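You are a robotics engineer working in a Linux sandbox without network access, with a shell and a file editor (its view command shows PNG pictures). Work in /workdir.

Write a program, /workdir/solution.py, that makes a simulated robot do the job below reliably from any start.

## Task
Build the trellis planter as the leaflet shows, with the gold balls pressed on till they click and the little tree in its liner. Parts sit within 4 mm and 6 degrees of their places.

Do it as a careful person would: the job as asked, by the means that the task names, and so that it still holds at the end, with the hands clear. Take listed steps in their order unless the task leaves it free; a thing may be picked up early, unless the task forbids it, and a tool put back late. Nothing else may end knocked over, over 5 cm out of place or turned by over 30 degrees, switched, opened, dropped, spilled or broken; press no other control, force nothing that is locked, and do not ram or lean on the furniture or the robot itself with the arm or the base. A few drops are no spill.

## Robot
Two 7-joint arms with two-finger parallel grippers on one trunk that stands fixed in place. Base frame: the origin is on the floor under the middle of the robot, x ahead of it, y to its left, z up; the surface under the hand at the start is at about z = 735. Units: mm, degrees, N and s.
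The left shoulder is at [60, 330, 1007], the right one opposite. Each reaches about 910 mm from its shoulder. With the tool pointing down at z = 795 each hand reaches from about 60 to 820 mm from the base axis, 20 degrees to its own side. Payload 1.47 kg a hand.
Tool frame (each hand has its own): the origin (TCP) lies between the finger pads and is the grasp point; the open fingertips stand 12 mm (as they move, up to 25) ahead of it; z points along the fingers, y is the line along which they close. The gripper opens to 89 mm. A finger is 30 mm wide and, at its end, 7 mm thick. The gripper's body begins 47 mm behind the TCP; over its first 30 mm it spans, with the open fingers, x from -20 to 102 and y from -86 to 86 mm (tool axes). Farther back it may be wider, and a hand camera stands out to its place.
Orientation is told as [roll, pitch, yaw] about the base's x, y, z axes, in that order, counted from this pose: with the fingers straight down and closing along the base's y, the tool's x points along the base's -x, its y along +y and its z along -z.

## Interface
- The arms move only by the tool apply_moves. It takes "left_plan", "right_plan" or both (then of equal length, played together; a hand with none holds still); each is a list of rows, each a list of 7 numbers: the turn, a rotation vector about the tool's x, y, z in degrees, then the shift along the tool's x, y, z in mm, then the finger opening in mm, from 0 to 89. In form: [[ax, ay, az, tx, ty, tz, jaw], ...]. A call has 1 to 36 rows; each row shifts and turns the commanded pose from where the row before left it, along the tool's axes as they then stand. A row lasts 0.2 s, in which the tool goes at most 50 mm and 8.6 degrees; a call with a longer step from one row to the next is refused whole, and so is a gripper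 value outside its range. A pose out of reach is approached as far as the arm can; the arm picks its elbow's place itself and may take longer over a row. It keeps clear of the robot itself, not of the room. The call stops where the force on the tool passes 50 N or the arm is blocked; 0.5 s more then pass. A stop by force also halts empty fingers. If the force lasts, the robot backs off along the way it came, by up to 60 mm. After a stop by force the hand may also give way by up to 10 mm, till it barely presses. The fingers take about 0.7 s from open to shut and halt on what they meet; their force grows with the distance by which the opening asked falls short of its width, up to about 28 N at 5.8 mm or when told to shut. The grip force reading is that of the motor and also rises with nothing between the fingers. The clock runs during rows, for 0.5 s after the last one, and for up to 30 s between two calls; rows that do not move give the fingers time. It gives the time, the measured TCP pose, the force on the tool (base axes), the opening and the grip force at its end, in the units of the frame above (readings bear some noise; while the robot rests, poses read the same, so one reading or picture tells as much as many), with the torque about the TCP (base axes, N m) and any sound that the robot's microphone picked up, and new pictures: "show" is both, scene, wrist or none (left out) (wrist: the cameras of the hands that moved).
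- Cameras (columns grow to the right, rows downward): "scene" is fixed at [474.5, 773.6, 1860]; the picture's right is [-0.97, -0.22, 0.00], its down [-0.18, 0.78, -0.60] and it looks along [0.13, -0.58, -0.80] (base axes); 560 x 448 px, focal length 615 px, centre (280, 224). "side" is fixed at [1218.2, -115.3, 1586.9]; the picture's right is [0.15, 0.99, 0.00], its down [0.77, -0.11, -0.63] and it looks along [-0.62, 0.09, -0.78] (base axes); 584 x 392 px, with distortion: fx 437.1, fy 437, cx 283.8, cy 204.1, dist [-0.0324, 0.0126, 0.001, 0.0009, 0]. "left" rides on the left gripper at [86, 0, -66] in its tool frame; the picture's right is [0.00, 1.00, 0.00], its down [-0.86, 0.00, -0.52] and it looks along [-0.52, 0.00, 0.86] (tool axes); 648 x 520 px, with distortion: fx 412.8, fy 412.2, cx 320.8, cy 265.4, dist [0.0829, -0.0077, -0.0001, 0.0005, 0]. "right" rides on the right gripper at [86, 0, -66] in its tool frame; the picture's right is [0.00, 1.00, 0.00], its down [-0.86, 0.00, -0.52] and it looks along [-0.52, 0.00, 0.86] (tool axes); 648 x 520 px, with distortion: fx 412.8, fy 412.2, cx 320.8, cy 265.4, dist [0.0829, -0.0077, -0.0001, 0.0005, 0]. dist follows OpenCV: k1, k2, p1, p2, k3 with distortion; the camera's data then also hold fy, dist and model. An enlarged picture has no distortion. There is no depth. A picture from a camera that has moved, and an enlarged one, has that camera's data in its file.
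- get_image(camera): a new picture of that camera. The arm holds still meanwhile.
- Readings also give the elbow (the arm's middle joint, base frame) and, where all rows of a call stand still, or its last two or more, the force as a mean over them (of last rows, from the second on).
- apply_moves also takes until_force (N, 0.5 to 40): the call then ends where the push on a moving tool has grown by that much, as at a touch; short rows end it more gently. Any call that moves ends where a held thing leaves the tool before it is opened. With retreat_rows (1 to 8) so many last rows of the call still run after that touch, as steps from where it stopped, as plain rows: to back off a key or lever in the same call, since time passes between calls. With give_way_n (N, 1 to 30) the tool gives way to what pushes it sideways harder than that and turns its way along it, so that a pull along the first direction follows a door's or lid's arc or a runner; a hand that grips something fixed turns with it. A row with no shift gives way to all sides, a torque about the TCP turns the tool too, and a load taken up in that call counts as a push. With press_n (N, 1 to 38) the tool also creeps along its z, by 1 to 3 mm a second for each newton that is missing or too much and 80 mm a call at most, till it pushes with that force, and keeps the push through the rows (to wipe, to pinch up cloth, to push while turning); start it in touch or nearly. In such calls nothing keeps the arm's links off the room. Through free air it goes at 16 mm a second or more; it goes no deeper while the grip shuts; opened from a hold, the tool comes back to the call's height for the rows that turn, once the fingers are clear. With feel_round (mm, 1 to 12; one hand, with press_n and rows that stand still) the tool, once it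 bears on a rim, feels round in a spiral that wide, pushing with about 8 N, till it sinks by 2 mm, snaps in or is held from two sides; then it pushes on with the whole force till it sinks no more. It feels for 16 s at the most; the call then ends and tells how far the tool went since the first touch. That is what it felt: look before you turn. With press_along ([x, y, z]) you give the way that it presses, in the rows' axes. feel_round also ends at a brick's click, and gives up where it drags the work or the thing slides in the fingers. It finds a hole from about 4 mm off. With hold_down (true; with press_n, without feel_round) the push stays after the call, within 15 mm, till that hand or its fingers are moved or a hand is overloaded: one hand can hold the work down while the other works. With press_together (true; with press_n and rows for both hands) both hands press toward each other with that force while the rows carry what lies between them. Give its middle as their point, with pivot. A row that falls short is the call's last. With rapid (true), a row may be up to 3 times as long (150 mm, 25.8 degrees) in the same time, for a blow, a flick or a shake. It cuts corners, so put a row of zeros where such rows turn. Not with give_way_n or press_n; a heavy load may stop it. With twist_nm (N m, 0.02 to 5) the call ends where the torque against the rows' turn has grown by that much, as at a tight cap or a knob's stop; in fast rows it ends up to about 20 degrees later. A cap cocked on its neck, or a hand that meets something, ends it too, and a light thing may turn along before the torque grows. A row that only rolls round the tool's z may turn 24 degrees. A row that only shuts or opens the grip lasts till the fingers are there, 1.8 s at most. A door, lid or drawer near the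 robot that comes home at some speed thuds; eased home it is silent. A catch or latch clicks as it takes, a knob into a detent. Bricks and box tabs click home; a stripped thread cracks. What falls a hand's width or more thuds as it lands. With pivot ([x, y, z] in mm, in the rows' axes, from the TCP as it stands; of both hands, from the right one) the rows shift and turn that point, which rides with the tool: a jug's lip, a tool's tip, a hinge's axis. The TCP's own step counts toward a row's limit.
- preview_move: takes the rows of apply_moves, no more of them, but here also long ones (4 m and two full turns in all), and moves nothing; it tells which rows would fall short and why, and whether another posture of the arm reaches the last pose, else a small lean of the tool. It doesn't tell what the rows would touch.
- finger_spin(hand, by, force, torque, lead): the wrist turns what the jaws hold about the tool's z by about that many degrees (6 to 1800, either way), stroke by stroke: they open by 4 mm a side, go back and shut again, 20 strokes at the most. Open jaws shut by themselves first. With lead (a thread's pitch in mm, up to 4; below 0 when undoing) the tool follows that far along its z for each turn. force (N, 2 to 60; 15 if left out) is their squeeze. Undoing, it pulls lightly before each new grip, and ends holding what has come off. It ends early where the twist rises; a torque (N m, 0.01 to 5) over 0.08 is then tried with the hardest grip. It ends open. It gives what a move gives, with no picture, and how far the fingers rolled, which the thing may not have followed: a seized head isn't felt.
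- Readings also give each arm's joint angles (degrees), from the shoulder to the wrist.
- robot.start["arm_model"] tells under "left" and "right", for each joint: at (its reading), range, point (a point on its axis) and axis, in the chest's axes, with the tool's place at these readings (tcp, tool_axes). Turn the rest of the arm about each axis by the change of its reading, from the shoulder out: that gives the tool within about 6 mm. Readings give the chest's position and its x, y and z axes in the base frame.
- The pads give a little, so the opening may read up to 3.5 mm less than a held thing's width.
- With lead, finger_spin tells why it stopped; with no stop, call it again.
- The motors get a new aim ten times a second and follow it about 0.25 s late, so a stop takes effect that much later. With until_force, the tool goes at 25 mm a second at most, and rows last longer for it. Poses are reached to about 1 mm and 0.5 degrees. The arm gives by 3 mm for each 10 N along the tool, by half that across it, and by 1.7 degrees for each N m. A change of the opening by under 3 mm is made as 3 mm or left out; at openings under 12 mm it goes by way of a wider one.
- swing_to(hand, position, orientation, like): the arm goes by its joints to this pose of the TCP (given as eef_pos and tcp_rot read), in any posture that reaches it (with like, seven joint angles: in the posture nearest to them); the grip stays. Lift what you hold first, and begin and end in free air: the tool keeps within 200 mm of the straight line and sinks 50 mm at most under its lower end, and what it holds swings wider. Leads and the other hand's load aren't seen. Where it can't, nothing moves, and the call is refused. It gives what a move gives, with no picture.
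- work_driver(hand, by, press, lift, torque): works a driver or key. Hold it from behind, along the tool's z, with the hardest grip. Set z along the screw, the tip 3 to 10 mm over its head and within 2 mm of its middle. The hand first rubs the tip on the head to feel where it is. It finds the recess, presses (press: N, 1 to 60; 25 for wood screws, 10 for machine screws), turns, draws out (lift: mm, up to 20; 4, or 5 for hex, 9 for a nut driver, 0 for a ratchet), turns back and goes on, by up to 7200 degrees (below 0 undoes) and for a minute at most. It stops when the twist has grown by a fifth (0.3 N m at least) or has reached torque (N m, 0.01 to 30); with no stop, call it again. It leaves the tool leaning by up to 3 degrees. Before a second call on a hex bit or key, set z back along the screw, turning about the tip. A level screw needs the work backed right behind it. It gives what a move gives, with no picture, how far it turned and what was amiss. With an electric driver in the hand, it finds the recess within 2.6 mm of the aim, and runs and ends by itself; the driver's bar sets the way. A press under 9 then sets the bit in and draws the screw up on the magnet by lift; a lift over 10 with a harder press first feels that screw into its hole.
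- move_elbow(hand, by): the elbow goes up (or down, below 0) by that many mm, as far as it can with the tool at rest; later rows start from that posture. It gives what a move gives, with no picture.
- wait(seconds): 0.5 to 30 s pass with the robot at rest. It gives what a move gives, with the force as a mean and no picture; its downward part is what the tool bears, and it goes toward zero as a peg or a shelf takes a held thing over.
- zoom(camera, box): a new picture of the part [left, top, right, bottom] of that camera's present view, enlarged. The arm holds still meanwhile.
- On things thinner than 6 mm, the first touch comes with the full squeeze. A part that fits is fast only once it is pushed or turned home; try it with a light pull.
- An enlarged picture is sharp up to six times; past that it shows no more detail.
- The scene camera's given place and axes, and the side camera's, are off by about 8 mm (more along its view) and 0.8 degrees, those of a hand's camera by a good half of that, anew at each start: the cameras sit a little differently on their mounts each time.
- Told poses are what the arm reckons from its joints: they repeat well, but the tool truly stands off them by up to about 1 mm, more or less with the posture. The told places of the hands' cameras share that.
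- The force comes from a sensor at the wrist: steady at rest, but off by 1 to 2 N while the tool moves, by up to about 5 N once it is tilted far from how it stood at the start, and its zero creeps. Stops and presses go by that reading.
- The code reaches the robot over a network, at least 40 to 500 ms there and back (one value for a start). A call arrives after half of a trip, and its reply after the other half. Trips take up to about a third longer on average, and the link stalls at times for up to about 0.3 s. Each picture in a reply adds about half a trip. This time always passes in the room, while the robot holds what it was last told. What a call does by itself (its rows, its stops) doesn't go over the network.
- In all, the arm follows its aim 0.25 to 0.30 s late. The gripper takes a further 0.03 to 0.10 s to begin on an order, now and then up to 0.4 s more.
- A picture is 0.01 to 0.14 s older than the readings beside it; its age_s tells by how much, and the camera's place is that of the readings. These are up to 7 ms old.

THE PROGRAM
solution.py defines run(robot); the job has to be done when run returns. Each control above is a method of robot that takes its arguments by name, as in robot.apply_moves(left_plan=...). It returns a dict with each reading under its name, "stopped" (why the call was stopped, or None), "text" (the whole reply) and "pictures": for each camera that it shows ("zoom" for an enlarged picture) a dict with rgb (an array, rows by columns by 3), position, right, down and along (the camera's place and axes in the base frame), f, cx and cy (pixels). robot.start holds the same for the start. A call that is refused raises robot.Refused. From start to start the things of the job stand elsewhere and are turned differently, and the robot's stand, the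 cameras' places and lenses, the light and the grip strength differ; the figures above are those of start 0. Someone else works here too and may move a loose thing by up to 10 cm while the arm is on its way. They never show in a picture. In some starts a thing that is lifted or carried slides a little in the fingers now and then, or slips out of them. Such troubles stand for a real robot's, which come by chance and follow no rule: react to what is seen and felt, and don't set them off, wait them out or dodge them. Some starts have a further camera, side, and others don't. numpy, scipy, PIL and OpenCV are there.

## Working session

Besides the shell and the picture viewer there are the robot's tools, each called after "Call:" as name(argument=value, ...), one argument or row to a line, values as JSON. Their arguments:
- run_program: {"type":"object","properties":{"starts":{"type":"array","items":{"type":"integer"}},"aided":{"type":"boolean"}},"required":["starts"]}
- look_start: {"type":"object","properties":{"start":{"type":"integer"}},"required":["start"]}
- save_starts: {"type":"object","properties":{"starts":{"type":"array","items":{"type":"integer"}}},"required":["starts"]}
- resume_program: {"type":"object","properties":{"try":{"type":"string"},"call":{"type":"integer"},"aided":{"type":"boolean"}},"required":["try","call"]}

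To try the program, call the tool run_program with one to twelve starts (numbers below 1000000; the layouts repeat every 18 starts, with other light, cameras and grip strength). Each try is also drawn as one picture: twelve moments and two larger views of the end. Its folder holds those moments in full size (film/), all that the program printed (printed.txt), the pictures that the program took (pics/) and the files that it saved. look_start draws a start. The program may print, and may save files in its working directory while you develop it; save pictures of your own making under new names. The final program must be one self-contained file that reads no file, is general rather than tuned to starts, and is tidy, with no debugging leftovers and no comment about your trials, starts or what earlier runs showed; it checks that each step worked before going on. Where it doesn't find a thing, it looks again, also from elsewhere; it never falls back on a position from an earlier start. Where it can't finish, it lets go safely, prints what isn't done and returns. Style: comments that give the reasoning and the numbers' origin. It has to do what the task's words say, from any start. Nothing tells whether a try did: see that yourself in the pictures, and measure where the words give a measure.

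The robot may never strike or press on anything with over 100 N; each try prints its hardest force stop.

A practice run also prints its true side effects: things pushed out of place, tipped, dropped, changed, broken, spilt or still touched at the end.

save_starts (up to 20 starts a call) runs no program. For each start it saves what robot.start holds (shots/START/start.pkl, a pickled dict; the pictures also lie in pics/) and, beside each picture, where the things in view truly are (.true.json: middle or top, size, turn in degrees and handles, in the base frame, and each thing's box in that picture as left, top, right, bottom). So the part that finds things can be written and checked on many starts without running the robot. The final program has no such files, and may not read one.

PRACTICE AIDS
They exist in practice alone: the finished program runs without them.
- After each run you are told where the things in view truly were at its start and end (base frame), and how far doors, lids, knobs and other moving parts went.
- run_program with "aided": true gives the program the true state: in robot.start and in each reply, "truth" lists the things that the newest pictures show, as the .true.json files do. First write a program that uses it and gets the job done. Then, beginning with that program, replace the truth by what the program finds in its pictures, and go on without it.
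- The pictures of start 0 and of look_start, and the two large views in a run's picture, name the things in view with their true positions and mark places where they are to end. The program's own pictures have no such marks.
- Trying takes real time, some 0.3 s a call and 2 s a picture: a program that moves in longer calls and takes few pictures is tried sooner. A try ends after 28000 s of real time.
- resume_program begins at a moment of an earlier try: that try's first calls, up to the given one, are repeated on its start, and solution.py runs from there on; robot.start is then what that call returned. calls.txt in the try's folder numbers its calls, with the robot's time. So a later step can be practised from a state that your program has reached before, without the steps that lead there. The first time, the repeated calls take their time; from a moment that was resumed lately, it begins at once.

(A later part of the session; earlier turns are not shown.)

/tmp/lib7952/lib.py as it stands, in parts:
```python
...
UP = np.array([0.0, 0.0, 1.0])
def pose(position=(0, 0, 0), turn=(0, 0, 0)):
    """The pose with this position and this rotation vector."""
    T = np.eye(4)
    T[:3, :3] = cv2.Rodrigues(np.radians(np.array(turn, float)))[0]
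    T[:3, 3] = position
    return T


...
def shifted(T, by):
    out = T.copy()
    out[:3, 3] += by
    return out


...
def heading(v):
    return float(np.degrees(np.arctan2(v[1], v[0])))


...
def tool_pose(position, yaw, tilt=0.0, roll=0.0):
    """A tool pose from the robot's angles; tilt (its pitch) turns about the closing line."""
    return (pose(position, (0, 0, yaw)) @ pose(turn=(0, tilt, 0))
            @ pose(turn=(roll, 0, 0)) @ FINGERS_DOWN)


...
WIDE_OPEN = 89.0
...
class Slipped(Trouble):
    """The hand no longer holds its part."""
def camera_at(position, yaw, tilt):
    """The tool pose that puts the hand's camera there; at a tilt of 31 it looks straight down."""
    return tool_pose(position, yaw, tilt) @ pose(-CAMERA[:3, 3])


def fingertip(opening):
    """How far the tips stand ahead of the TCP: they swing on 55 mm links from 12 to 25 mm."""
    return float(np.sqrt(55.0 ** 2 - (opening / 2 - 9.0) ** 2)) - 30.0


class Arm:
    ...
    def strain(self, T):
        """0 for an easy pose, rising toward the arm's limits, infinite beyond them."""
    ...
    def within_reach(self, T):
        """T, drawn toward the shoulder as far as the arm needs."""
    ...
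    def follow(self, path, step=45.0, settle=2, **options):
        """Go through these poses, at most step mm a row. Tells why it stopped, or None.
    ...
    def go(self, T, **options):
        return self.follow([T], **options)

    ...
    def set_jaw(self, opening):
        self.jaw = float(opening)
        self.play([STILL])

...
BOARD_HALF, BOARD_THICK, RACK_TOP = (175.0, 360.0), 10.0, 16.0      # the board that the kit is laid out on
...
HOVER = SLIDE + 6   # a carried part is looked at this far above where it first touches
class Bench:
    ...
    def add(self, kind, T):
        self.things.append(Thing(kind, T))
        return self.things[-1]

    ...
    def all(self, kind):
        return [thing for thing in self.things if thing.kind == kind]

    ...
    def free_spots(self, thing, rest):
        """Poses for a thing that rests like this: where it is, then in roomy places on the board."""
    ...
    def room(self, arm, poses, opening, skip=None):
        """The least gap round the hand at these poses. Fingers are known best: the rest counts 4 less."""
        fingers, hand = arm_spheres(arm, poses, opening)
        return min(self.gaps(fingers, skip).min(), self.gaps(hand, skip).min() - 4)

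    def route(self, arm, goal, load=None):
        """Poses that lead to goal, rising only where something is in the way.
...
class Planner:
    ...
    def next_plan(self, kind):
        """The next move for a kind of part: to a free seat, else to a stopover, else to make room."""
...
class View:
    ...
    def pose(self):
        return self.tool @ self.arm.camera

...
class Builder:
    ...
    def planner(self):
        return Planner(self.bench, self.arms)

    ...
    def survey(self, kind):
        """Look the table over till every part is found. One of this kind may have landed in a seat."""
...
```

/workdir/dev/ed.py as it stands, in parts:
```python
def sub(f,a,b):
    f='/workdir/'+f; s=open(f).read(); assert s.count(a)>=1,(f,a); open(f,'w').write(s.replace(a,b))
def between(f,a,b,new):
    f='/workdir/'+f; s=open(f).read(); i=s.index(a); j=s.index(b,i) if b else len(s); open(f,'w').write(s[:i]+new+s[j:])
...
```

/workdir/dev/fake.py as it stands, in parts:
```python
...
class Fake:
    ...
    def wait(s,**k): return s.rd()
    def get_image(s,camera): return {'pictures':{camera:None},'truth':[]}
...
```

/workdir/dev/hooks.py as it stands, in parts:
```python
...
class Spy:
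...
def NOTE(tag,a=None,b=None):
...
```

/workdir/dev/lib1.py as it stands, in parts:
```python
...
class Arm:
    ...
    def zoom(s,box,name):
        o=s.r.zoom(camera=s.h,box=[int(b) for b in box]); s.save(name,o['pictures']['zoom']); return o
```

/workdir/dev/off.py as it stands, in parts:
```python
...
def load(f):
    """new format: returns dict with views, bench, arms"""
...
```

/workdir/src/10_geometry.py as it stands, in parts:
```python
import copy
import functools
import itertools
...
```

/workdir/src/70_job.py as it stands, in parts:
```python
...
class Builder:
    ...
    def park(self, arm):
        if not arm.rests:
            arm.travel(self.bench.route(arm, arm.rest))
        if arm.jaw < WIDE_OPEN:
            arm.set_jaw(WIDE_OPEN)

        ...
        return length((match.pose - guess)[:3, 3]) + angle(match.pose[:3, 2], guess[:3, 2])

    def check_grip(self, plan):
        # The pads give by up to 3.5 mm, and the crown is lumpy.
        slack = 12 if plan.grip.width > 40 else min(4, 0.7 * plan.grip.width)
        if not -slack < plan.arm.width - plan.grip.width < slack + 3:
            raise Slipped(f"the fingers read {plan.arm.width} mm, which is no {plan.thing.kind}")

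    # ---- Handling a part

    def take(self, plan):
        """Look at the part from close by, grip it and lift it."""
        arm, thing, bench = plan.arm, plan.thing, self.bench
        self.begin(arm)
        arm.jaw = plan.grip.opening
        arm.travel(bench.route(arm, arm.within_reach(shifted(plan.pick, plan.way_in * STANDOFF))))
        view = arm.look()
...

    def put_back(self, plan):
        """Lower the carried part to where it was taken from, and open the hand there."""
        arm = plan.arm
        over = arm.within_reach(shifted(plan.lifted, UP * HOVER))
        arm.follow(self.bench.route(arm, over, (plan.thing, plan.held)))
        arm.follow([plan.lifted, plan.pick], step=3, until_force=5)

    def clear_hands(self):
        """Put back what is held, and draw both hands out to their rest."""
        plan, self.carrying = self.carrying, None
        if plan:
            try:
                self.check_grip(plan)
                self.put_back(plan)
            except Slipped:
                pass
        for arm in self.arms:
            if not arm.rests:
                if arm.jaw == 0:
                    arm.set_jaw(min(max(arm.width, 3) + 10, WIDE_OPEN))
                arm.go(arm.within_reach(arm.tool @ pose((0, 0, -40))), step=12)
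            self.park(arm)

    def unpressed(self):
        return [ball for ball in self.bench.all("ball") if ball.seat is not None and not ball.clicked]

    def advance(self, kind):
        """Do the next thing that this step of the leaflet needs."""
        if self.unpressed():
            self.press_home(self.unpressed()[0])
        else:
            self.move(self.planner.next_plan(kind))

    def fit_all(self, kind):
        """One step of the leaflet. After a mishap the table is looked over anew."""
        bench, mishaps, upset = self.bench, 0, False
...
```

View /workdir/runs/015_start49/film.png

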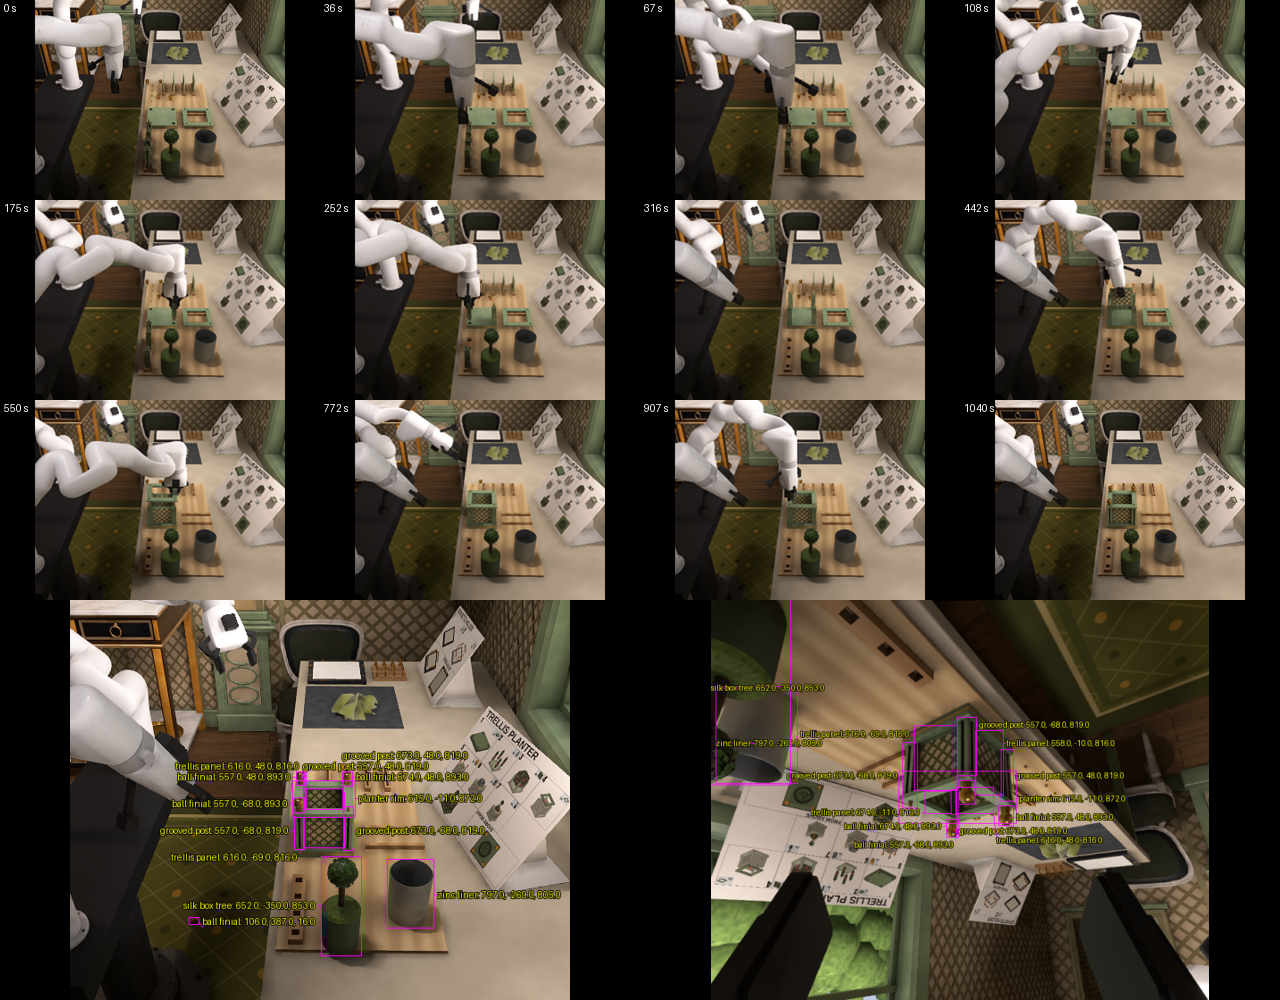

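```bash
cd /workdir && sed -n 1,322p src/30_parts.py
```

```text
# --------------------------------------------------------------------------
# The kit. Sizes were measured in close-ups from the calibrated hand cameras.
# A part's frame has its origin in the middle of its foot and z along its axis;
# the base's lies in the middle of its top.
# --------------------------------------------------------------------------

CORNER = 58.0                       # sockets, pins and rim holes, from the middle
CORNERS = [(CORNER * a, CORNER * b) for a in (1, -1) for b in (1, -1)]
BASE_HALF, BASE_THICK, SOCKET_HALF = 74.0, 22.0, 7.3
POST_HALF, TENON, POST_TOP, PIN_TOP = 10.5, 16.0, 116.0, 136.0
PANEL_HALF, PANEL_FACE, PANEL_TOP = 51.0, 2.3, 98.0
RIM_HALF, RIM_INNER, RIM_THICK = 72.0, 49.0, 9.0
BALL_RADIUS, BALL_MIDDLE, NECK_RADIUS = 12.0, 21.0, 7.7
LINER_RADIUS, LINER_FOOT, LINER_FLOOR, LINER_TOP = 44.3, 41.8, 4.5, 120.0
POT_RADIUS, POT_TOP, TRUNK_RADIUS, CROWN_RADIUS, CROWN_MIDDLE = 38.8, 95.5, 6.0, 28.0, 190.0
BOARD_HALF, BOARD_THICK, RACK_TOP = (175.0, 360.0), 10.0, 16.0      # the board that the kit is laid out on
WALL_TOP = POST_TOP - TENON         # where the rim lies, above the base


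def box(middle, half):
    return "box", np.array(middle, float), np.array(half, float)


def drum(radius, low, high):
    return "drum", np.array([0, 0, (low + high) / 2]), np.array([radius, (high - low) / 2])


def globe(radius, height):
    return "globe", np.array([0, 0, height], float), np.array([radius], float)


RIM_BAR, BAR_HALF = (RIM_HALF + RIM_INNER) / 2, (RIM_HALF - RIM_INNER) / 2
SOLIDS = {
    "base": [box((0, 0, -BASE_THICK / 2), (BASE_HALF, BASE_HALF, BASE_THICK / 2))],
    "post": [box((0, 0, TENON + WALL_TOP / 2), (POST_HALF, POST_HALF, WALL_TOP / 2)),
             drum(3.5, 0, PIN_TOP)],
    "panel": [box((0, 0, PANEL_TOP / 2), (PANEL_HALF, PANEL_FACE, PANEL_TOP / 2))],
    "rim": [box((x * RIM_BAR, y * RIM_BAR, RIM_THICK / 2),
                (BAR_HALF if x else RIM_HALF, BAR_HALF if y else RIM_HALF, RIM_THICK / 2))
            for x, y in ((1, 0), (-1, 0), (0, 1), (0, -1))],
    "ball": [globe(BALL_RADIUS, BALL_MIDDLE), drum(NECK_RADIUS, 0, 12)],
    "liner": [drum(LINER_RADIUS, 0, LINER_TOP)],
    "tree": [drum(POT_RADIUS, 0, POT_TOP + 6), drum(TRUNK_RADIUS, 0, CROWN_MIDDLE),
             globe(CROWN_RADIUS, CROWN_MIDDLE)],
    "board": [box((0, 0, -BOARD_THICK / 2), (*BOARD_HALF, BOARD_THICK / 2))],
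    "pegs": [box((-140, y, 4), (4, 4, 4)) for y in (162, 217, 272, 327)],   # in the board's frame
    "post rack": [box((0, 0, RACK_TOP / 2), (17, 27, RACK_TOP / 2))],
    "panel rack": [box((0, 0, RACK_TOP / 2), (60, 9.5, RACK_TOP / 2))],
    "rim rack": [box((0, y, -7), (76, 5, 7)) for y in (-36, 36)],
}
EXTENT = {kind: max(length(middle) + length(half) for _, middle, half in solids)
          for kind, solids in SOLIDS.items()}

# Where each kind goes, in the base's frame, in the leaflet's order.
SEATS = {
    "post": [pose((x, y, -TENON)) for x, y in CORNERS],
    "panel": [spin(a) @ pose((0, CORNER, 0)) for a in (0, 90, 180, 270)],
    "rim": [pose((0, 0, WALL_TOP))],
    "ball": [pose((x, y, WALL_TOP + RIM_THICK)) for x, y in CORNERS],
    "liner": [pose()],
    "tree": [pose((0, 0, LINER_FLOOR))],
}
# Turns about its axis that leave a part the same (round ones: the steps that are tried).
SAME_AFTER = {"post": 90, "panel": 180, "rim": 90, "ball": 30, "liner": 45, "tree": 30}
# Height above its seat at which a part first meets the planter.
ENTRY = {"post": TENON, "panel": WALL_TOP, "rim": PIN_TOP - POST_TOP,
         "ball": PIN_TOP - POST_TOP - RIM_THICK, "liner": WALL_TOP + RIM_THICK,
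         "tree": LINER_TOP - LINER_FLOOR}


def lying(tilt, middle, height):
    return pose((0, 0, height), (tilt, 0, 0)) @ pose((0, 0, -middle))


LYING = {"post": lying(90, TENON + WALL_TOP / 2, POST_HALF), "ball": lying(79, BALL_MIDDLE, BALL_RADIUS),
         "liner": lying(89, 60, LINER_RADIUS - 1), "tree": lying(89, 80, POT_RADIUS)}


def middle_of(kind, T):
    """The middle of a part's main body."""
    return carry(T, SOLIDS[kind][0][1] * UP)


def tumbled(kind, T, by):
    """T with the part turned over its own y axis, about its middle."""
    return T @ turned(np.eye(4), (0, by, 0), middle_of(kind, np.eye(4)))


class Thing:
    def __init__(self, kind, T):
        self.kind, self.pose = kind, T
        self.seat = None        # its pose in the base's frame, once it is built in
        self.clicked = False    # for a ball: whether it has been pressed home

    @property
    def position(self):
        return self.pose[:3, 3]

    @property
    def tilt(self):
        return angle(self.pose[:3, 2], UP)

    @property
    def fallen(self):
        return self.tilt > 30

    def distance(self, points):
        """From each point to the thing's surface, negative inside."""
        local = carry(inverse(self.pose), points)
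        nearest = np.inf
        for shape, middle, half in SOLIDS[self.kind]:
            q = local - middle
            if shape == "drum":
                q = np.stack([np.hypot(q[..., 0], q[..., 1]), q[..., 2]], -1)
            elif shape == "globe":
                q = np.linalg.norm(q, axis=-1, keepdims=True)
            q = np.abs(q) - half
            nearest = np.minimum(nearest, np.linalg.norm(np.maximum(q, 0), axis=-1)
                                 + np.minimum(q.max(-1), 0))
        return nearest


def beads(a, b, radius, count):
    """A string of spheres (x, y, z, radius) from a to b."""
    return np.c_[np.linspace(a, b, count), np.full(count, float(radius))]


def posed(poses, spheres):
    """The spheres carried to each of the poses."""
    return np.array([np.c_[carry(T, spheres[:, :3]), spheres[:, 3]] for T in poses])


def part_spheres(kind):
    """Spheres that cover a carried part."""
    if kind == "post":
        return beads((0, 0, 10), (0, 0, 122), 14, 8)
    if kind == "panel":
        return np.vstack([beads((-47, 0, z), (47, 0, z), 6, 10) for z in np.linspace(4, 94, 5)])
    if kind == "rim":
        return np.vstack([beads(*carry(spin(a), [(-66, y, 4.5), (66, y, 4.5)]), 7, 12)
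                          for a in (0, 90, 180, 270) for y in (55, 66)])
    if kind == "ball":
        return np.array([[0, 0, BALL_MIDDLE, BALL_RADIUS], [0, 0, 7, 9]])
    radius, top = (LINER_RADIUS, LINER_TOP) if kind == "liner" else (POT_RADIUS, POT_TOP)
    wall = [beads(*carry(spin(a), [(radius - 9, 0, 9), (radius - 9, 0, top - 9)]), 11, 4)
            for a in range(0, 360, 30)]
    crown = [[0, 0, CROWN_MIDDLE, CROWN_RADIUS]] if kind == "tree" else []
    return np.vstack(wall + [[0, 0, 26, 28]] + crown)


@functools.cache
def hand_spheres(opening):
    """Spheres that cover the fingers, and those that cover the rest of the hand.

    The sizes are the told ones, filled in from pictures that one hand took of the other.
    """
    tip, y = fingertip(opening), opening / 2
    finger = np.vstack(
        [beads((-12, y + 3.5, tip - z), (12, y + 3.5, tip - z), 3.6, 6) for z in (3.3, 9, 18, 30)]
        + [beads((-5, y + 8, tip - z), (5, y + 8, tip - z), 7, 2) for z in (17, 28)])
    link = beads((0, y + 12, tip - 43), (0, 0.73 * y + 42, tip - 68 - 0.27 * y), 13, 4)
    rest = np.vstack([link, beads((0, 14, -72), (0, 30, -72), 29, 2), [[0, 20, -115, 38]]])
    middle = np.vstack([[[88, 0, -82, 21], [58, 0, -105, 14], [-38, 0, -98, 28]],   # camera, block
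                        beads((0, 0, -155), (0, 0, -250), 44, 3)])
    mirror = np.array([1, -1, 1, 1])
    return np.vstack([finger, finger * mirror]), np.vstack([rest, rest * mirror, middle])


# --------------------------------------------------------------------------
# Ways to hold the parts. They are as deep as the surroundings allow, to outlast a slide.
# The tool may tilt about its closing line: the pads still lie flat on the part, and the
# arm reaches some 4 mm farther for each degree.
# --------------------------------------------------------------------------

# The jaws' opening while holding, before taking and after letting go.
JAWS = {"post": (21, 33, 30), "panel": (4.6, 25, 14), "rim": (23, 33, 32),
        "ball": (24, 38, 33), "ball and neck": (32, 44, 42), "liner": (6, 20, 12),
        "trunk": (12, 36, 30), "crown": (52, WIDE_OPEN, WIDE_OPEN)}
ALL_ROUND, QUARTERS, HALVES = range(0, 360, 15), range(0, 360, 90), (0, 180)


class Grip:
    """The tool's pose in the part's frame. point lies between the pads, depth mm behind the tips."""

    def __init__(self, jaws, point, yaw, tilt, depth, aside=0.0, frame=np.eye(4)):
        self.width, self.opening, self.release = JAWS[jaws]
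        self.pose = frame @ tool_pose(point, yaw, tilt) @ pose((aside, 0, depth - fingertip(self.width)))
        self.point, self.depth = carry(frame, point), depth
        self.nudge = np.eye(4)      # how the part is moved, in its own frame, as it is taken
        self.cost = (36 - depth + abs(aside)) / 2.5
        self.firm = True

    def as_makeshift(self):
        """Mark this as a last resort, good only to get a part out into the open as it lies."""
        self.firm = False
        self.cost += 10 + max(6 - self.depth, 0)
        return self

    def nudged(self, nudge, opening):
        other = copy.copy(self)
        other.nudge, other.opening = nudge, opening
        other.cost += 1 + length(carry(nudge, self.point) - self.point) / 10
        return other


def tilts(most, least=0, step=10):
    return [t for t in np.arange(-most, most + 1, step) if abs(t) >= least]


def depth_for(below, slant, aside=0.0):
    """The grip depth at which a slanted fingertip's lower corner is this far below the grip point."""
    slant = np.radians(slant)
    return (below - 15 * abs(np.sin(slant)) + aside * np.sin(slant)) / np.cos(slant)


def post_grips(post):
    if not post.fallen:
        return [Grip("post", (0, 0, POST_TOP - 24), yaw, tilt, 17)
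                for yaw in QUARTERS for tilt in tilts(40)]
    # A fallen part is held slantwise, so that the hand is above it both now and once it stands.
    grips = [Grip("post", (0, 0, POST_TOP - down), yaw, tilt, depth)
             for down in (24, 50, 76) for yaw in QUARTERS for tilt in tilts(120, 20)
             for depth in (17, depth_for(POST_HALF - 3, 90 - abs(tilt))) if depth > -3]
    hand, itself = hand_spheres(JAWS["post"][0])[1], Thing("post", np.eye(4))
    return [grip for grip in grips
            if (itself.distance(carry(grip.pose, hand[:, :3])) > hand[:, 3] + 3).all()]


def panel_grips(panel):
    if panel.fallen:
        return [pinch for grip in panel_edge_grips() for pinch in pinches(panel, grip)]
    grips = [Grip("panel", (0, 0, PANEL_TOP - 28), yaw, tilt, 17)
             for yaw in HALVES for tilt in tilts(40, step=4)]
    if panel.tilt < 8:
        # In its slot (6.2 wide, 16 deep) a panel rocks by 5.5 degrees: 30 mm more reach.
        for grip, rock in itertools.product(list(grips), (-5.5, 5.5)):
            nudge = inverse(panel.pose) @ levelled(panel.pose) @ turned(np.eye(4), (rock, 0, 0), 8 * UP)
            grips.append(grip.nudged(nudge, max(25, 14 + 2 * abs(carry(nudge, PANEL_TOP * UP)[1]))))
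    return grips


def panel_edge_grips():
    """Grips on all four edges and corners of a panel."""
    for way in range(0, 360, 45):
        frame = tumbled("panel", np.eye(4), way)
        frame[:3, 3] = (UP + frame[:3, 2].round()) * (PANEL_HALF, 0, PANEL_TOP / 2)
        for along, yaw, depth in itertools.product(
                [0] if way % 90 else (0, -15, 15, -30, 30), HALVES, (36, 22, 15, 11, 7)):
            yield Grip("panel", (along, 0, 0), yaw, 0, depth, frame=frame)


def pinches(panel, grip):
    """The grip, and steeper versions of it for a panel that lies nearly flat.

    The hand is too thick to come in level. It puts one fingertip under a raised edge instead
    and shuts; as it rises, the panel swings into line with the pads.
    """
    yield grip
    upward = np.sign((panel.pose @ grip.pose)[2, 1])
    edge = fingertip(grip.width) - grip.depth
    for steeper in (10, 20, 30, 37, 44) if grip.depth < 25 else ():
        opening = 13 + grip.depth * np.tan(np.radians(steeper))
        tool = (grip.pose @ pose((0, 0, edge), (upward * steeper, 0, 0))
                @ pose((0, upward * (opening / 2 - 5.5), -edge)))   # 3 mm under the edge
        yield grip.nudged(tool @ inverse(grip.pose), opening)


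def rim_grips(rim):
    """Across a bar, near its middle. The shallow grip is for a rim that lies flat on the board."""
    grips = []
    for bar, along, yaw, (below, most) in itertools.product(QUARTERS, (0, -12, 12), HALVES, ((15, 40), (4, 20))):
        for tilt in tilts(most, step=2.5):
            grip = Grip("rim", (along, RIM_BAR, RIM_THICK / 2), yaw, tilt, depth_for(below, tilt), frame=spin(bar))
            grip.cost += abs(along) / 12
            # Beside the strips that the rim lies on there is no room for a finger till it is slid over.
            grips += [grip] + [grip.nudged(pose(carry(spin(bar), (0, by, 0))), grip.opening)
                               for by in (7, 10, 22) if rim.tilt < 5 and below > 5]
    return grips


def ball_grips(ball):
    if not ball.fallen:     # the shallow grip is for a ball that stands beside the board
        return [Grip("ball", (0, 0, BALL_MIDDLE), yaw, tilt,
                     depth_for(below, tilt, 2 * np.sign(tilt)), 2 * np.sign(tilt))
                for yaw in ALL_ROUND for below, most in ((18.5, 40), (9, 10)) for tilt in tilts(most)]
    above = inverse(ball.pose) @ pose(middle_of("ball", ball.pose), (0, 0, heading(ball.pose[:3, 2])))
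    grips = []
    for yaw, tilt, aside in itertools.product(ALL_ROUND, tilts(45, step=5), range(-9, 10, 3)):
        # It is best held across its axis. In a tight spot one pad has to take it by its foot,
        # 9 mm farther out, or the pads' very edges have to do.
        lengthwise = abs(wrapped(yaw, 180)) > 30
        point = carry(spin(yaw), (0, 4.5 * lengthwise * np.sign(wrapped(yaw)), 0))
        depth = depth_for(BALL_RADIUS - 1.2, tilt, aside)       # the fingertips only just clear the table
        if depth > 0:
            grip = Grip("ball and neck" if lengthwise else "ball", point, yaw, tilt, depth, aside, above)
            narrow = grip.nudged(np.eye(4), grip.width + 5)
            firm = not lengthwise and depth > 4 and abs(aside) < 7 and tilt % 10 == 0
            grips += [grip if firm else grip.as_makeshift(), narrow.as_makeshift()]
    return grips


def liner_grips(liner):
    """It is as wide as the open jaws, so it is held by its wall, which bows by 3 mm across a pad."""
    if liner.fallen:        # one corner of the pads reaches into its mouth
        return [Grip("liner", (0, LINER_RADIUS - 2, LINER_TOP - 17), yaw, tilt, 0, 15 * np.sign(tilt), spin(at))
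                for at in ALL_ROUND for yaw in HALVES for tilt in tilts(50, 40, 5)]
    # The shallow grip stays above the planter's rim.
    return [Grip("liner", (0, LINER_RADIUS - 3, LINER_TOP - depth), yaw, tilt, depth, frame=spin(at))
            for at in ALL_ROUND for yaw in HALVES
            for depth, most in ((9, 30), (4, 0)) for tilt in tilts(most)]


def tree_grips(tree):
    if tree.fallen:         # by the trunk, close to the pot's weight
        return [Grip("trunk", (0, 0, POT_TOP + 31), yaw, tilt, 12)
                for yaw in ALL_ROUND for tilt in tilts(80, 60)]
    # It hangs straight from its crown, and the hand stays clear of the planter.
    return [Grip("crown", (0, 0, CROWN_MIDDLE), yaw, tilt, 22) for yaw in ALL_ROUND for tilt in tilts(40)]


GRIPS = {"post": post_grips, "panel": panel_grips, "rim": rim_grips,
         "ball": ball_grips, "liner": liner_grips, "tree": tree_grips}
```

```bash
cd /workdir && grep -n "^ *3\(28\|29\|30\)\b" runs/015_start49/calls.txt | cut -c1-150; cat > solution.py <<'E'
import cv2, numpy as np
def run(robot):
    a=robot.get_image(camera='left')['pictures']['left']['rgb']
    p=robot.get_image(camera='right')['pictures']['right']
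    d=np.array(robot.start['left_eef_pos'])-p['position']
    u=p['cx']+p['f']*d@p['right']/(d@p['along']); v=p['cy']+p['f']*d@p['down']/(d@p['along'])
    z=robot.zoom(camera='right',box=[int(u-65),int(v-60),int(u+65),int(v+44)])['pictures']['zoom']['rgb']
    z=cv2.resize(z,(648,520))
    cv2.imwrite('inhand.png',np.hstack([a,z])[...,::-1])
    print(robot.wait(seconds=1)['left_width'])
E
```

```text
328:328 607.7 s apply_moves
329:329 613.4 s apply_moves
330:330 614.5 s apply_moves
```

Call:
resume_program(
  try="015_start49",
  call=329,
)

```text
start 49: the program ran to its end; ended at 616 s after 4 calls; force stops 0; side effects: tp ball0 is still touched; picture: runs/016_start49/film.png
truly, at the start (base frame, mm): grooved post middle [560.0, -182.0, 813.0], turned -90.0 degrees; grooved post middle [560.0, -234.0, 813.0], turned -90.0 degrees; grooved post middle [560.0, -286.0, 813.0], turned -90.0 degrees; grooved post middle [560.0, -338.0, 813.0], turned -90.0 degrees; trellis panel middle [625.0, 270.0, 794.0], turned -90.0 degrees; trellis panel middle [683.0, 270.0, 794.0], turned -90.0 degrees; trellis panel middle [741.0, 270.0, 794.0], turned -90.0 degrees; trellis panel middle [799.0, 270.0, 794.0], turned -90.0 degrees; planter rim middle [794.0, -10.0, 763.0], turned -90.0 degrees; zinc liner middle [797.0, -269.0, 805.0], turned -52.0 degrees; silk box tree middle [652.0, -350.0, 853.0], turned -58.0 degrees; ball finial middle [524.0, 341.0, 761.0], turned 150.0 degrees; ball finial middle [604.0, 368.0, 746.0], turned -178.0 degrees; ball finial middle [598.0, 182.0, 761.0], turned 36.0 degrees; ball finial middle [663.0, 168.0, 761.0], turned -89.0 degrees; planter base middle [615.0, -10.0, 756.0], turned -90.0 degrees
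truly, at the end (base frame, mm): grooved post middle [557.0, 48.0, 819.0], turned 0.0 degrees; grooved post middle [557.0, -68.0, 819.0], turned -90.0 degrees; grooved post middle [673.0, -68.0, 819.0], turned -90.0 degrees; grooved post middle [673.0, 48.0, 819.0], turned 0.0 degrees; trellis panel middle [615.0, 48.0, 816.0], turned 0.0 degrees; trellis panel middle [557.0, -11.0, 816.0], turned -90.0 degrees; trellis panel middle [616.0, -69.0, 816.0], turned 0.0 degrees; trellis panel middle [674.0, -11.0, 816.0], turned -90.0 degrees; planter rim middle [615.0, -10.0, 871.0], turned 0.0 degrees; zinc liner middle [797.0, -269.0, 805.0], turned -52.0 degrees; silk box tree middle [652.0, -350.0, 853.0], turned -58.0 degrees; ball finial middle [557.0, 54.0, 974.0], turned 169.0 degrees; ball finial middle [604.0, 368.0, 746.0], turned -178.0 degrees; ball finial middle [598.0, 182.0, 761.0], turned 36.0 degrees; ball finial middle [663.0, 168.0, 761.0], turned -89.0 degrees; planter base middle [615.0, -10.0, 756.0], turned -90.0 degrees
11.2
```

```bash
cd /workdir && cp dev/solution_v014.py solution.py; ls runs/016_start49; cat src/20_arm.py
```

```text
calls.txt
film
film.png
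inhand.png
pics
printed.txt
solution.py
# --------------------------------------------------------------------------
# The arms
# --------------------------------------------------------------------------

# Link lengths, worked out from the joint points of robot.start["arm_model"].
UPPER_ARM, FOREARM, WRIST_OFFSET, HAND_LENGTH = 297.7, 351.2, 76.0, 247.0
STRETCH = 643.0         # shoulder to wrist; 6 mm short of the straight arm
WIDE_OPEN = 89.0
STILL = [0.0] * 6
CAMERA = pose((86, 0, -66), (0, -31.15, 0)) @ spin(90)   # as told, in the tool frame


class Trouble(Exception):
    """A step did not work out; the message says what was seen or felt."""


class Slipped(Trouble):
    """The hand no longer holds its part."""


def camera_at(position, yaw, tilt):
    """The tool pose that puts the hand's camera there; at a tilt of 31 it looks straight down."""
    return tool_pose(position, yaw, tilt) @ pose(-CAMERA[:3, 3])


def fingertip(opening):
    """How far the tips stand ahead of the TCP: they swing on 55 mm links from 12 to 25 mm."""
    return float(np.sqrt(55.0 ** 2 - (opening / 2 - 9.0) ** 2)) - 30.0


class Arm:
    """One arm with its hand and camera. Both arms share one dict of the newest readings."""

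    def __init__(self, robot, name, readings):
        self.robot, self.name, self.readings = robot, name, readings
        self.side = 1 if name == "left" else -1
        self.shoulder = (np.array(readings["arm_model"][name]["point"][0]) @ readings["chest axes"]
                         + readings["chest position"])
        self.ready = tool_pose(self.shoulder + [500, 70 * self.side, 80], 180)
        self.rest = self.ready          # later a pose from which it watches the planter
        self.jaw = WIDE_OPEN
        self.camera = CAMERA            # replaced by the calibration
        self.cast = np.zeros(3)         # the camera's colour cast, likewise
        self.bias = np.zeros(3)         # makes the two arms agree on where the base is
        self.heard = ""

    def reading(self, what):
        return self.readings[f"{self.name}_{what}"]

    @property
    def tool(self):
        roll, pitch, yaw = self.reading("tcp_rot")
        return tool_pose(self.reading("eef_pos") + self.bias, yaw, pitch, roll)

    @property
    def force(self):
        return np.array(self.reading("contact_force"), float)

    @property
    def width(self):
        return float(self.reading("width"))

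    @property
    def rests(self):
        return length((self.tool - self.rest)[:3, 3]) < 5

    def posture(self, T):
        """With the elbow up: stretch, bend of the wrist, roll of the hand, wrist and elbow."""
        along = T[:3, 2]
        flange = T[:3, 3] - HAND_LENGTH * along
        fore = unit(flange - self.shoulder)
        for _ in range(3):
            outward = unit(fore - (fore @ along) * along)
            wrist = flange - WRIST_OFFSET * outward
            stretch = length(wrist - self.shoulder)
            line = (wrist - self.shoulder) / stretch
            a = min((stretch ** 2 + UPPER_ARM ** 2 - FOREARM ** 2) / (2 * stretch), UPPER_ARM)
            elbow = (self.shoulder + a * line
                     + np.sqrt(UPPER_ARM ** 2 - a * a) * unit(UP - line[2] * line))
            fore = unit(wrist - elbow)
        bend = angle(fore, along) * np.sign(outward @ (line + UP))
        return stretch, bend, heading(outward @ T[:3, :3]), wrist, elbow

    def strain(self, T):
        """0 for an easy pose, rising toward the arm's limits, infinite beyond them."""
        stretch, bend, roll, _, _ = self.posture(T)
        # A straight wrist is singular, and the last joint ends at 175 degrees.
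        if not 230 < stretch < STRETCH or not 20 < bend < 125 or abs(roll) > 150:
            return np.inf
        return (max(stretch - 610, 0) / 25 + max(35 - bend, 0) / 15
                + max(abs(roll) - 120, 0) / 30)

    def within_reach(self, T):
        """T, drawn toward the shoulder as far as the arm needs."""
        for _ in range(4):
            excess = self.posture(T)[0] - STRETCH
            if excess <= 0:
                break
            T = shifted(T, unit((self.shoulder - T[:3, 3]) * [1, 1, 0]) * (1.2 * excess + 1))
        return T

    def sweep(self, A, B):
        """Poses from A to B, with the hand rolling round the way that its last joint allows."""
        ends = []
        for T in (A, B):
            lean = lean_to(-T[:3, 2])
            yaw = heading(-(pose(turn=-lean) @ T)[:3, 0])
            near = heading(T[:3, 3] - self.shoulder) + 180 + self.posture(T)[2]
            ends.append(np.r_[T[:3, 3], lean, near + wrapped(yaw - near)])
        change = ends[1] - ends[0]
        count = int(max(length(change[:3]) / 30, length(change[3:]) / 7.5)) + 1
        steps = (ends[0] + change * (i + 1) / count for i in range(count))
        return [pose(s[:3], s[3:6]) @ spin(s[6]) @ FINGERS_DOWN for s in steps]

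    def follow(self, path, step=45.0, settle=2, **options):
        """Go through these poses, at most step mm a row. Tells why it stopped, or None.

        The rows count from the measured pose, so each move also mends what the last one missed.
        """
        rows, start = [], self.tool
        for goal in path:
            turn, shift = turn_between(start, goal), goal[:3, 3] - start[:3, 3]
            count = int(max(length(shift) / step, length(turn) / 8.4)) + 1
            for _ in range(count):
                axes = start[:3, :3]
                rows.append([*(turn @ axes / count).tolist(), *(shift @ axes / count).tolist()])
                start = shifted(turned(start, turn / count, start[:3, 3]), shift / count)
        rows += [STILL] * settle
        for first in range(0, len(rows), 36):      # a call takes 36 rows
            stopped = self.play(rows[first:first + 36], **options)
            if stopped:
                return stopped
        return None

    def play(self, rows, **options):
        plan = {f"{self.name}_plan": [[*row, self.jaw] for row in rows]}
        reply = self.robot.apply_moves(**plan, **options)
        self.readings.update(reply)
        self.heard += reply.get("heard") or ""
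        if "left the tool" in (reply["stopped"] or ""):
            raise Slipped("the part slipped out of the fingers")
        return reply["stopped"]

    def go(self, T, **options):
        return self.follow([T], **options)

    def travel(self, path, **options):
        """Follow a path that should be free, and check that the tool got to its end."""
        stopped = self.follow(path, **options)
        if not stopped and 2.5 < length((path[-1] - self.tool)[:3, 3]) < 25:
            stopped = self.go(path[-1], step=5, until_force=5)
        if stopped or length((path[-1] - self.tool)[:3, 3]) > 4:
            raise Trouble(f"the {self.name} arm did not arrive: {stopped or 'it fell short'}")

    def set_jaw(self, opening):
        self.jaw = float(opening)
        self.play([STILL])

    @property
    def wound_up(self):
        """Whether the shoulder has flipped over, as it may when the elbow passes straight above it.

        The elbow is then just where it would be otherwise, but the first joint is near its end.
        """
        joints = self.reading("joint angles")
        return abs(joints[0]) > 100 or abs(joints[2]) > 100

    def get_ready(self):
        """Swing to the ready pose, with the elbow up and all joints in mid range."""
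        if self.tool[2, 3] < self.ready[2, 3] - 20:     # a swing may sag by 50 mm
            self.go(self.within_reach(shifted(self.tool, UP * (self.ready - self.tool)[2, 3])))
        self.readings.update(self.robot.swing_to(
            hand=self.name, position=(self.ready[:3, 3] - self.bias).tolist(),
            orientation=[0, 0, 180], like=[0, 10, 0, 90, 0, 80, 0]))

    def look(self, around=None):
        """A picture from this hand, once it has come to rest; enlarged round some points if given."""
        self.readings.update(self.robot.wait(seconds=0.5))
        if around is None:
            return View(self.robot.get_image(camera=self.name)["pictures"][self.name], self)
        whole = View(self.robot.start["pictures"][self.name], self)
        pixels = np.clip(whole.project(around), 0, whole.size)
        half = whole.size / 2 * np.clip((np.ptp(pixels, axis=0) / whole.size).max(), 0.25, 1)
        middle = np.clip((pixels.min(0) + pixels.max(0)) / 2, half, whole.size - half)
        corners = [round(c) for c in (*(middle - half), *(middle + half))]
        return View(self.robot.zoom(camera=self.name, box=corners)["pictures"]["zoom"], self)
```

View /workdir/runs/016_start49/inhand.png

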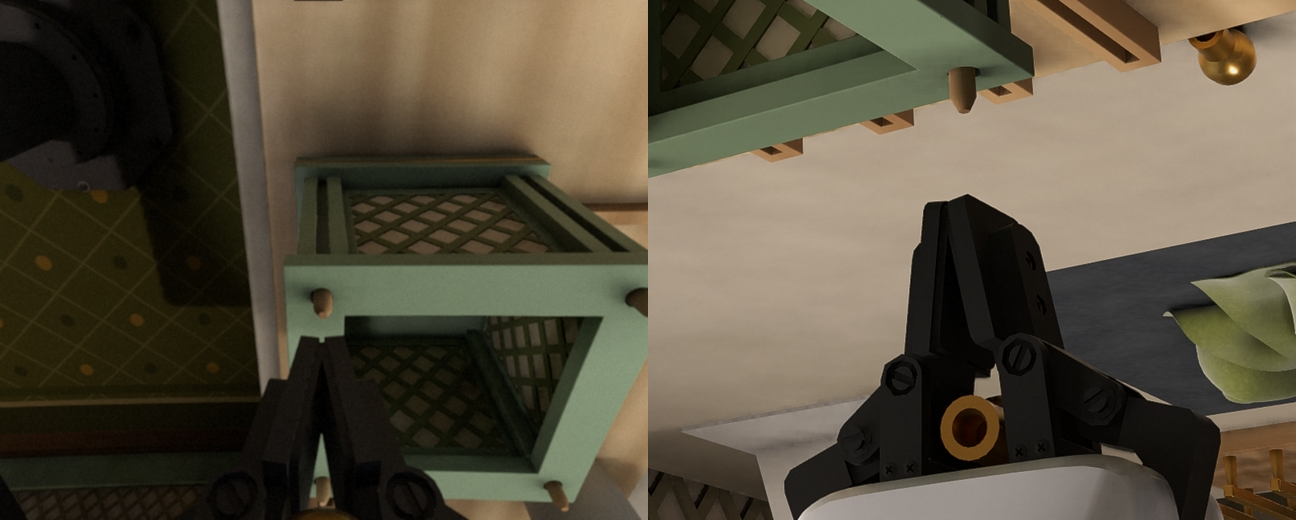

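```bash
cd /workdir && cat > dev/creep.py <<'E'
import glob,re,numpy as np,collections
R=collections.defaultdict(list)
for f in sorted(glob.glob('/workdir/runs/*/log.txt')):
    if int(f.split('/')[-2][:3])<9: continue
    d=None
    for l in open(f):
        if l.startswith('PLAN'):
            m=re.search(r'PLAN (\w+).*slant (\d+)/(\d+) d(-?\d+)',l); d=(m[1],int(m[4])) if m else None; first=True
        elif 'GAUGE ball' in l and d and first and float(l.split()[3])>.5:
            first=False; v=[float(x) for x in re.search(r'\[(.*?)\]',l)[1].split()]; R[d[1]].append(v[2])
        elif l.startswith('TROUBLE') and d and d[0]=='ball': print(f.split('/')[-2],d,l.strip())
for d in sorted(R): print(d,len(R[d]),np.round(np.sort(R[d]),1).tolist() if len(R[d])<12 else ('low',np.sort(R[d])[:6].tolist(),'median',np.median(R[d]),'high',np.sort(R[d])[-8:].tolist()))
E
python3 dev/creep.py
```

```text
012_start44 ('ball', 18) TROUBLE 324 practice drop
013_start49 ('ball', 18) TROUBLE 345 the part slipped out of the fingers
013_start49 ('ball', 18) TROUBLE 474 neither hand can take a ball from where it is
013_start49 ('ball', 18) TROUBLE 518 neither hand can take a ball from where it is
013_start49 ('ball', 18) TROUBLE 558 neither hand can take a ball from where it is
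013_start49 ('ball', 18) TROUBLE 598 neither hand can take a ball from where it is
013_start49 ('ball', 18) TROUBLE 638 neither hand can take a ball from where it is
013_start49 ('ball', 18) TROUBLE 678 neither hand can take a ball from where it is
013_start53 ('ball', 18) TROUBLE 330 the ball is no longer where it was
013_start58 ('ball', 18) TROUBLE 324 the part slipped out of the fingers
013_start58 ('ball', 15) TROUBLE 536 the ball is no longer where it was
015_start49 ('ball', 18) TROUBLE 329 the fingers read 11.2 mm, which is no ball
015_start65 ('ball', 16) TROUBLE 385 the fingers read 0.0 mm, which is no ball
4 1 [0.2]
6 11 [-3.7, -1.5, -0.8, 0.1, 0.3, 1.0, 1.2, 1.6, 2.0, 2.2, 3.7]
7 1 [5.9]
8 2 [-2.3, 0.7]
9 3 [-0.3, 1.5, 3.8]
14 6 [0.1, 0.3, 0.3, 1.0, 1.2, 1.6]
15 6 [-0.9, -0.1, 0.2, 0.6, 1.9, 2.4]
16 10 [-2.8, -1.9, -1.8, -0.6, -0.3, -0.1, -0.1, 1.0, 1.6, 2.1]
18 48 ('low', [-0.7, -0.7, -0.3, -0.2, -0.2, -0.2], 'median', np.float64(0.9), 'high', [2.0, 2.0, 2.0, 2.2, 2.2, 2.6, 2.7, 3.1])
```

```bash
cd /workdir/dev && cat > e90.py <<'E'
from ed import *
between(J,'    def put_back(self, plan):','    def unpressed(self):','''    def put_back(self, plan):
        """Lower the carried part to where it was taken from."""
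        arm = plan.arm
        over = arm.within_reach(shifted(plan.lifted, UP * HOVER))
        arm.follow(self.bench.route(arm, over, (plan.thing, plan.held)))
        arm.follow([plan.lifted, plan.pick], step=3, until_force=5)

    def shed(self, plan):
        """Let out a ball that has ridden up behind the pads: slowly, and low over a roomy spot."""
        arm, bench, openings = plan.arm, self.bench, range(22, 47, 4)
        spots = (tool_pose(T[:3, 3] + UP * (fingertip(openings[0]) + 3), yaw)
                 for T in bench.free_spots(plan.thing, np.eye(4)) for yaw in (90, 270, 180))
        spot = next((T for T in spots if arm.strain(T) < 1
                     and bench.room(arm, [T], openings[-1], plan.thing) > 1), plan.pick)
        arm.follow(bench.route(arm, shifted(spot, UP * 2 * HOVER), (plan.thing, plan.held)))
        arm.go(spot, step=3, until_force=5)
        for opening in openings:
            arm.set_jaw(opening)

    def clear_hands(self):
        """Put down what is held, and draw both hands out to their rest."""
        plan, self.carrying = self.carrying, None
        if plan:
            with contextlib.suppress(Slipped):
                plan.arm.set_jaw(0)
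                if plan.arm.width > 1:      # something still keeps the fingers apart
                    (self.shed if plan.thing.kind == "ball" and not plan.gripped else self.put_back)(plan)
        for arm in self.arms:
            if not arm.rests:
                if arm.jaw == 0:
                    arm.set_jaw(min(max(arm.width, 3) + 10, WIDE_OPEN))
                arm.go(arm.within_reach(arm.tool @ pose((0, 0, -40))), step=12)
            self.park(arm)

''')
between(J,'    def check_grip(self, plan):','    # ---- Handling a part','''    def check_grip(self, plan):
        if not plan.gripped:
            raise Slipped(f"the fingers read {plan.arm.width} mm, which is no {plan.thing.kind}")

''')
sub(P,'''    @property
    def lifted(self):''','''    @property
    def gripped(self):
        """Whether the fingers stand as on the part. The pads give by 3.5 mm, and the crown is lumpy."""
        slack = 12 if self.grip.width > 40 else min(4, 0.7 * self.grip.width)
        return -slack < self.arm.width - self.grip.width < slack + 3

    @property
    def lifted(self):''')
sub(G,'import copy\n','import contextlib\nimport copy\n')
E
cat ed.py; python3 e90.py; cd ..; grep -n "def unpressed\|# ---- Handling" src/70_job.py; ls runs/015_start49/*.pkl | sed -n 30,45p; ls shots | tr '\n' ' '; grep -h "w 0.[1-9]\| w 1\.[0-9]" runs/01[35]*/log.txt | head -5 | cut -c1-150
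```

```text
def sub(f,a,b):
    f='/workdir/'+f; s=open(f).read(); assert s.count(a)>=1,(f,a); open(f,'w').write(s.replace(a,b))
def between(f,a,b,new):
    f='/workdir/'+f; s=open(f).read(); i=s.index(a); j=s.index(b,i) if b else len(s); open(f,'w').write(s[:i]+new+s[j:])
G,A,K,P,V,F,J=('src/'+n+'.py' for n in ('10_geometry','20_arm','30_parts','40_plan','50_vision','60_find','70_job'))
223:    # ---- Handling a part
424:    def unpressed(self):
runs/015_start49/0315_inspect_rim.pkl
runs/015_start49/0322_pre_ball.pkl
runs/015_start49/0373_stock.pkl
runs/015_start49/0413_stock.pkl
runs/015_start49/0453_stock.pkl
runs/015_start49/0457_pre_ball.pkl
runs/015_start49/0468_gauge_ball.pkl
runs/015_start49/0478_inspect_ball.pkl
runs/015_start49/0485_pre_ball.pkl
runs/015_start49/0496_gauge_ball.pkl
runs/015_start49/0506_inspect_ball.pkl
runs/015_start49/0514_pre_ball.pkl
runs/015_start49/0526_gauge_ball.pkl
runs/015_start49/0534_inspect_ball.pkl
runs/015_start49/0537_pre_ball.pkl
runs/015_start49/0548_gauge_ball.pkl
0 1 10 11 12 13 14 15 16 17 18 2 21 3 4 5 6 7 8 9 
```

Call:
save_starts(
  starts=[49],
)

```text
shots/49: start.pkl, pics/000_scene.true.json, pics/000_right.true.json, pics/000_left.true.json, pics/000_side.true.json
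```

```bash
cd /workdir/dev && cat > e91.py <<'E'
from ed import *
sub(J,'''        arm = plan.arm
        arm.set_jaw(plan.grip.release)
        self.carrying = None
''','''        arm, self.carrying = plan.arm, None
        arm.set_jaw(plan.grip.release)
''')
E
python3 e91.py; cat > mk49.py <<'E'
import pickle,glob,base64,numpy as np
st=pickle.load(open('/workdir/shots/49/start.pkl','rb')); k=pickle.load(open('/workdir/runs/015_start49/0322_pre_ball.pkl','rb'))
pics={n:{**{a:b for a,b in st['pictures'][n].items() if a!='rgb'},'shape':st['pictures'][n]['rgb'].shape} for n in('left','right')}
blob=base64.b64encode(pickle.dumps(dict(st={a:b for a,b in st.items() if a!='pictures'},pics=pics,things=k['things'],arms=k['arms']))).decode()
s=''.join(open(f).read() for f in sorted(glob.glob('/workdir/src/[0-9]*.py')))+open('/workdir/dev/hooks.py').read()
s+=f'''
import base64
_D=_pk.loads(base64.b64decode("{blob}"))
_si=Spy.__init__
def _sinit(s,robot):
    _si(s,robot); s.start={{**_D['st'],**robot.start,'pictures':{{n:{{**p,'rgb':np.full(p['shape'],128,np.uint8)}} for n,p in _D['pics'].items()}}}}
Spy.__init__=_sinit
def _prep(s):
    b=s.bench
    for k,T,seat in _D['things']: b.add(k,T).seat=seat
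    b.base=b.all('base')[0]; bd=b.all('board')[0]; b.table=bd.pose[2,3]-BOARD_THICK; b.front=bd.pose[0,3]-BOARD_HALF[0]-35
    for a in s.arms:
        a.camera,a.bias,a.cast=_D['arms'][a.name]; off=np.array([-300,400*a.side,330]); a.rest=camera_at(b.base.position+off,heading(-off),-35)
    p=s.planner.next_plan('ball'); NOTE('plan',p); p.arm.jaw=0.0; s.carrying=p
    s.clear_hands(); s.survey('ball')
Builder.prepare=_prep
'''
open('/workdir/solution.py','w').write(s)
E
python3 mk49.py && python3 -m py_compile ../solution.py && echo ok
```

```text
ok
```

Call:
resume_program(
  try="015_start49",
  call=329,
  aided=true,
)

```text
start 49: the program ran to its end; ended at 1354 s after 404 calls; force stops 0; side effects: none; picture: runs/018_start49/film.png
truly, at the start (base frame, mm): grooved post middle [560.0, -182.0, 813.0], turned -90.0 degrees; grooved post middle [560.0, -234.0, 813.0], turned -90.0 degrees; grooved post middle [560.0, -286.0, 813.0], turned -90.0 degrees; grooved post middle [560.0, -338.0, 813.0], turned -90.0 degrees; trellis panel middle [625.0, 270.0, 794.0], turned -90.0 degrees; trellis panel middle [683.0, 270.0, 794.0], turned -90.0 degrees; trellis panel middle [741.0, 270.0, 794.0], turned -90.0 degrees; trellis panel middle [799.0, 270.0, 794.0], turned -90.0 degrees; planter rim middle [794.0, -10.0, 763.0], turned -90.0 degrees; zinc liner middle [797.0, -269.0, 805.0], turned -52.0 degrees; silk box tree middle [652.0, -350.0, 853.0], turned -58.0 degrees; ball finial middle [524.0, 341.0, 761.0], turned 150.0 degrees; ball finial middle [604.0, 368.0, 746.0], turned -178.0 degrees; ball finial middle [598.0, 182.0, 761.0], turned 36.0 degrees; ball finial middle [663.0, 168.0, 761.0], turned -89.0 degrees;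 planter base middle [615.0, -10.0, 756.0], turned -90.0 degrees
truly, at the end (base frame, mm): grooved post middle [557.0, 48.0, 819.0], turned 0.0 degrees; grooved post middle [557.0, -68.0, 819.0], turned -90.0 degrees; grooved post middle [674.0, -68.0, 819.0], turned -90.0 degrees; grooved post middle [673.0, 48.0, 819.0], turned 0.0 degrees; trellis panel middle [616.0, 48.0, 816.0], turned 0.0 degrees; trellis panel middle [557.0, -10.0, 816.0], turned -90.0 degrees; trellis panel middle [616.0, -69.0, 816.0], turned 0.0 degrees; trellis panel middle [674.0, -11.0, 816.0], turned -90.0 degrees; planter rim middle [615.0, -10.0, 871.0], turned 0.0 degrees; zinc liner middle [797.0, -269.0, 805.0], turned -52.0 degrees; silk box tree middle [652.0, -350.0, 853.0], turned -58.0 degrees; ball finial middle [557.0, -68.0, 893.0], turned 43.0 degrees; ball finial middle [654.0, -22.0, 779.0], turned -85.0 degrees; ball finial middle [557.0, 48.0, 893.0], turned -173.0 degrees; ball finial middle [673.0, 48.0, 893.0], turned -131.0 degrees
   at call 85
Looking again, as the fingers read 0.0 mm, which is no ball.
   at call 217
Looking again, as the part slipped out of the fingers.
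Stopping, as no loose ball is to be seen from anywhere.
Not done: 1 x ball not built in, 1 x liner not built in, 1 x tree not built in.
```

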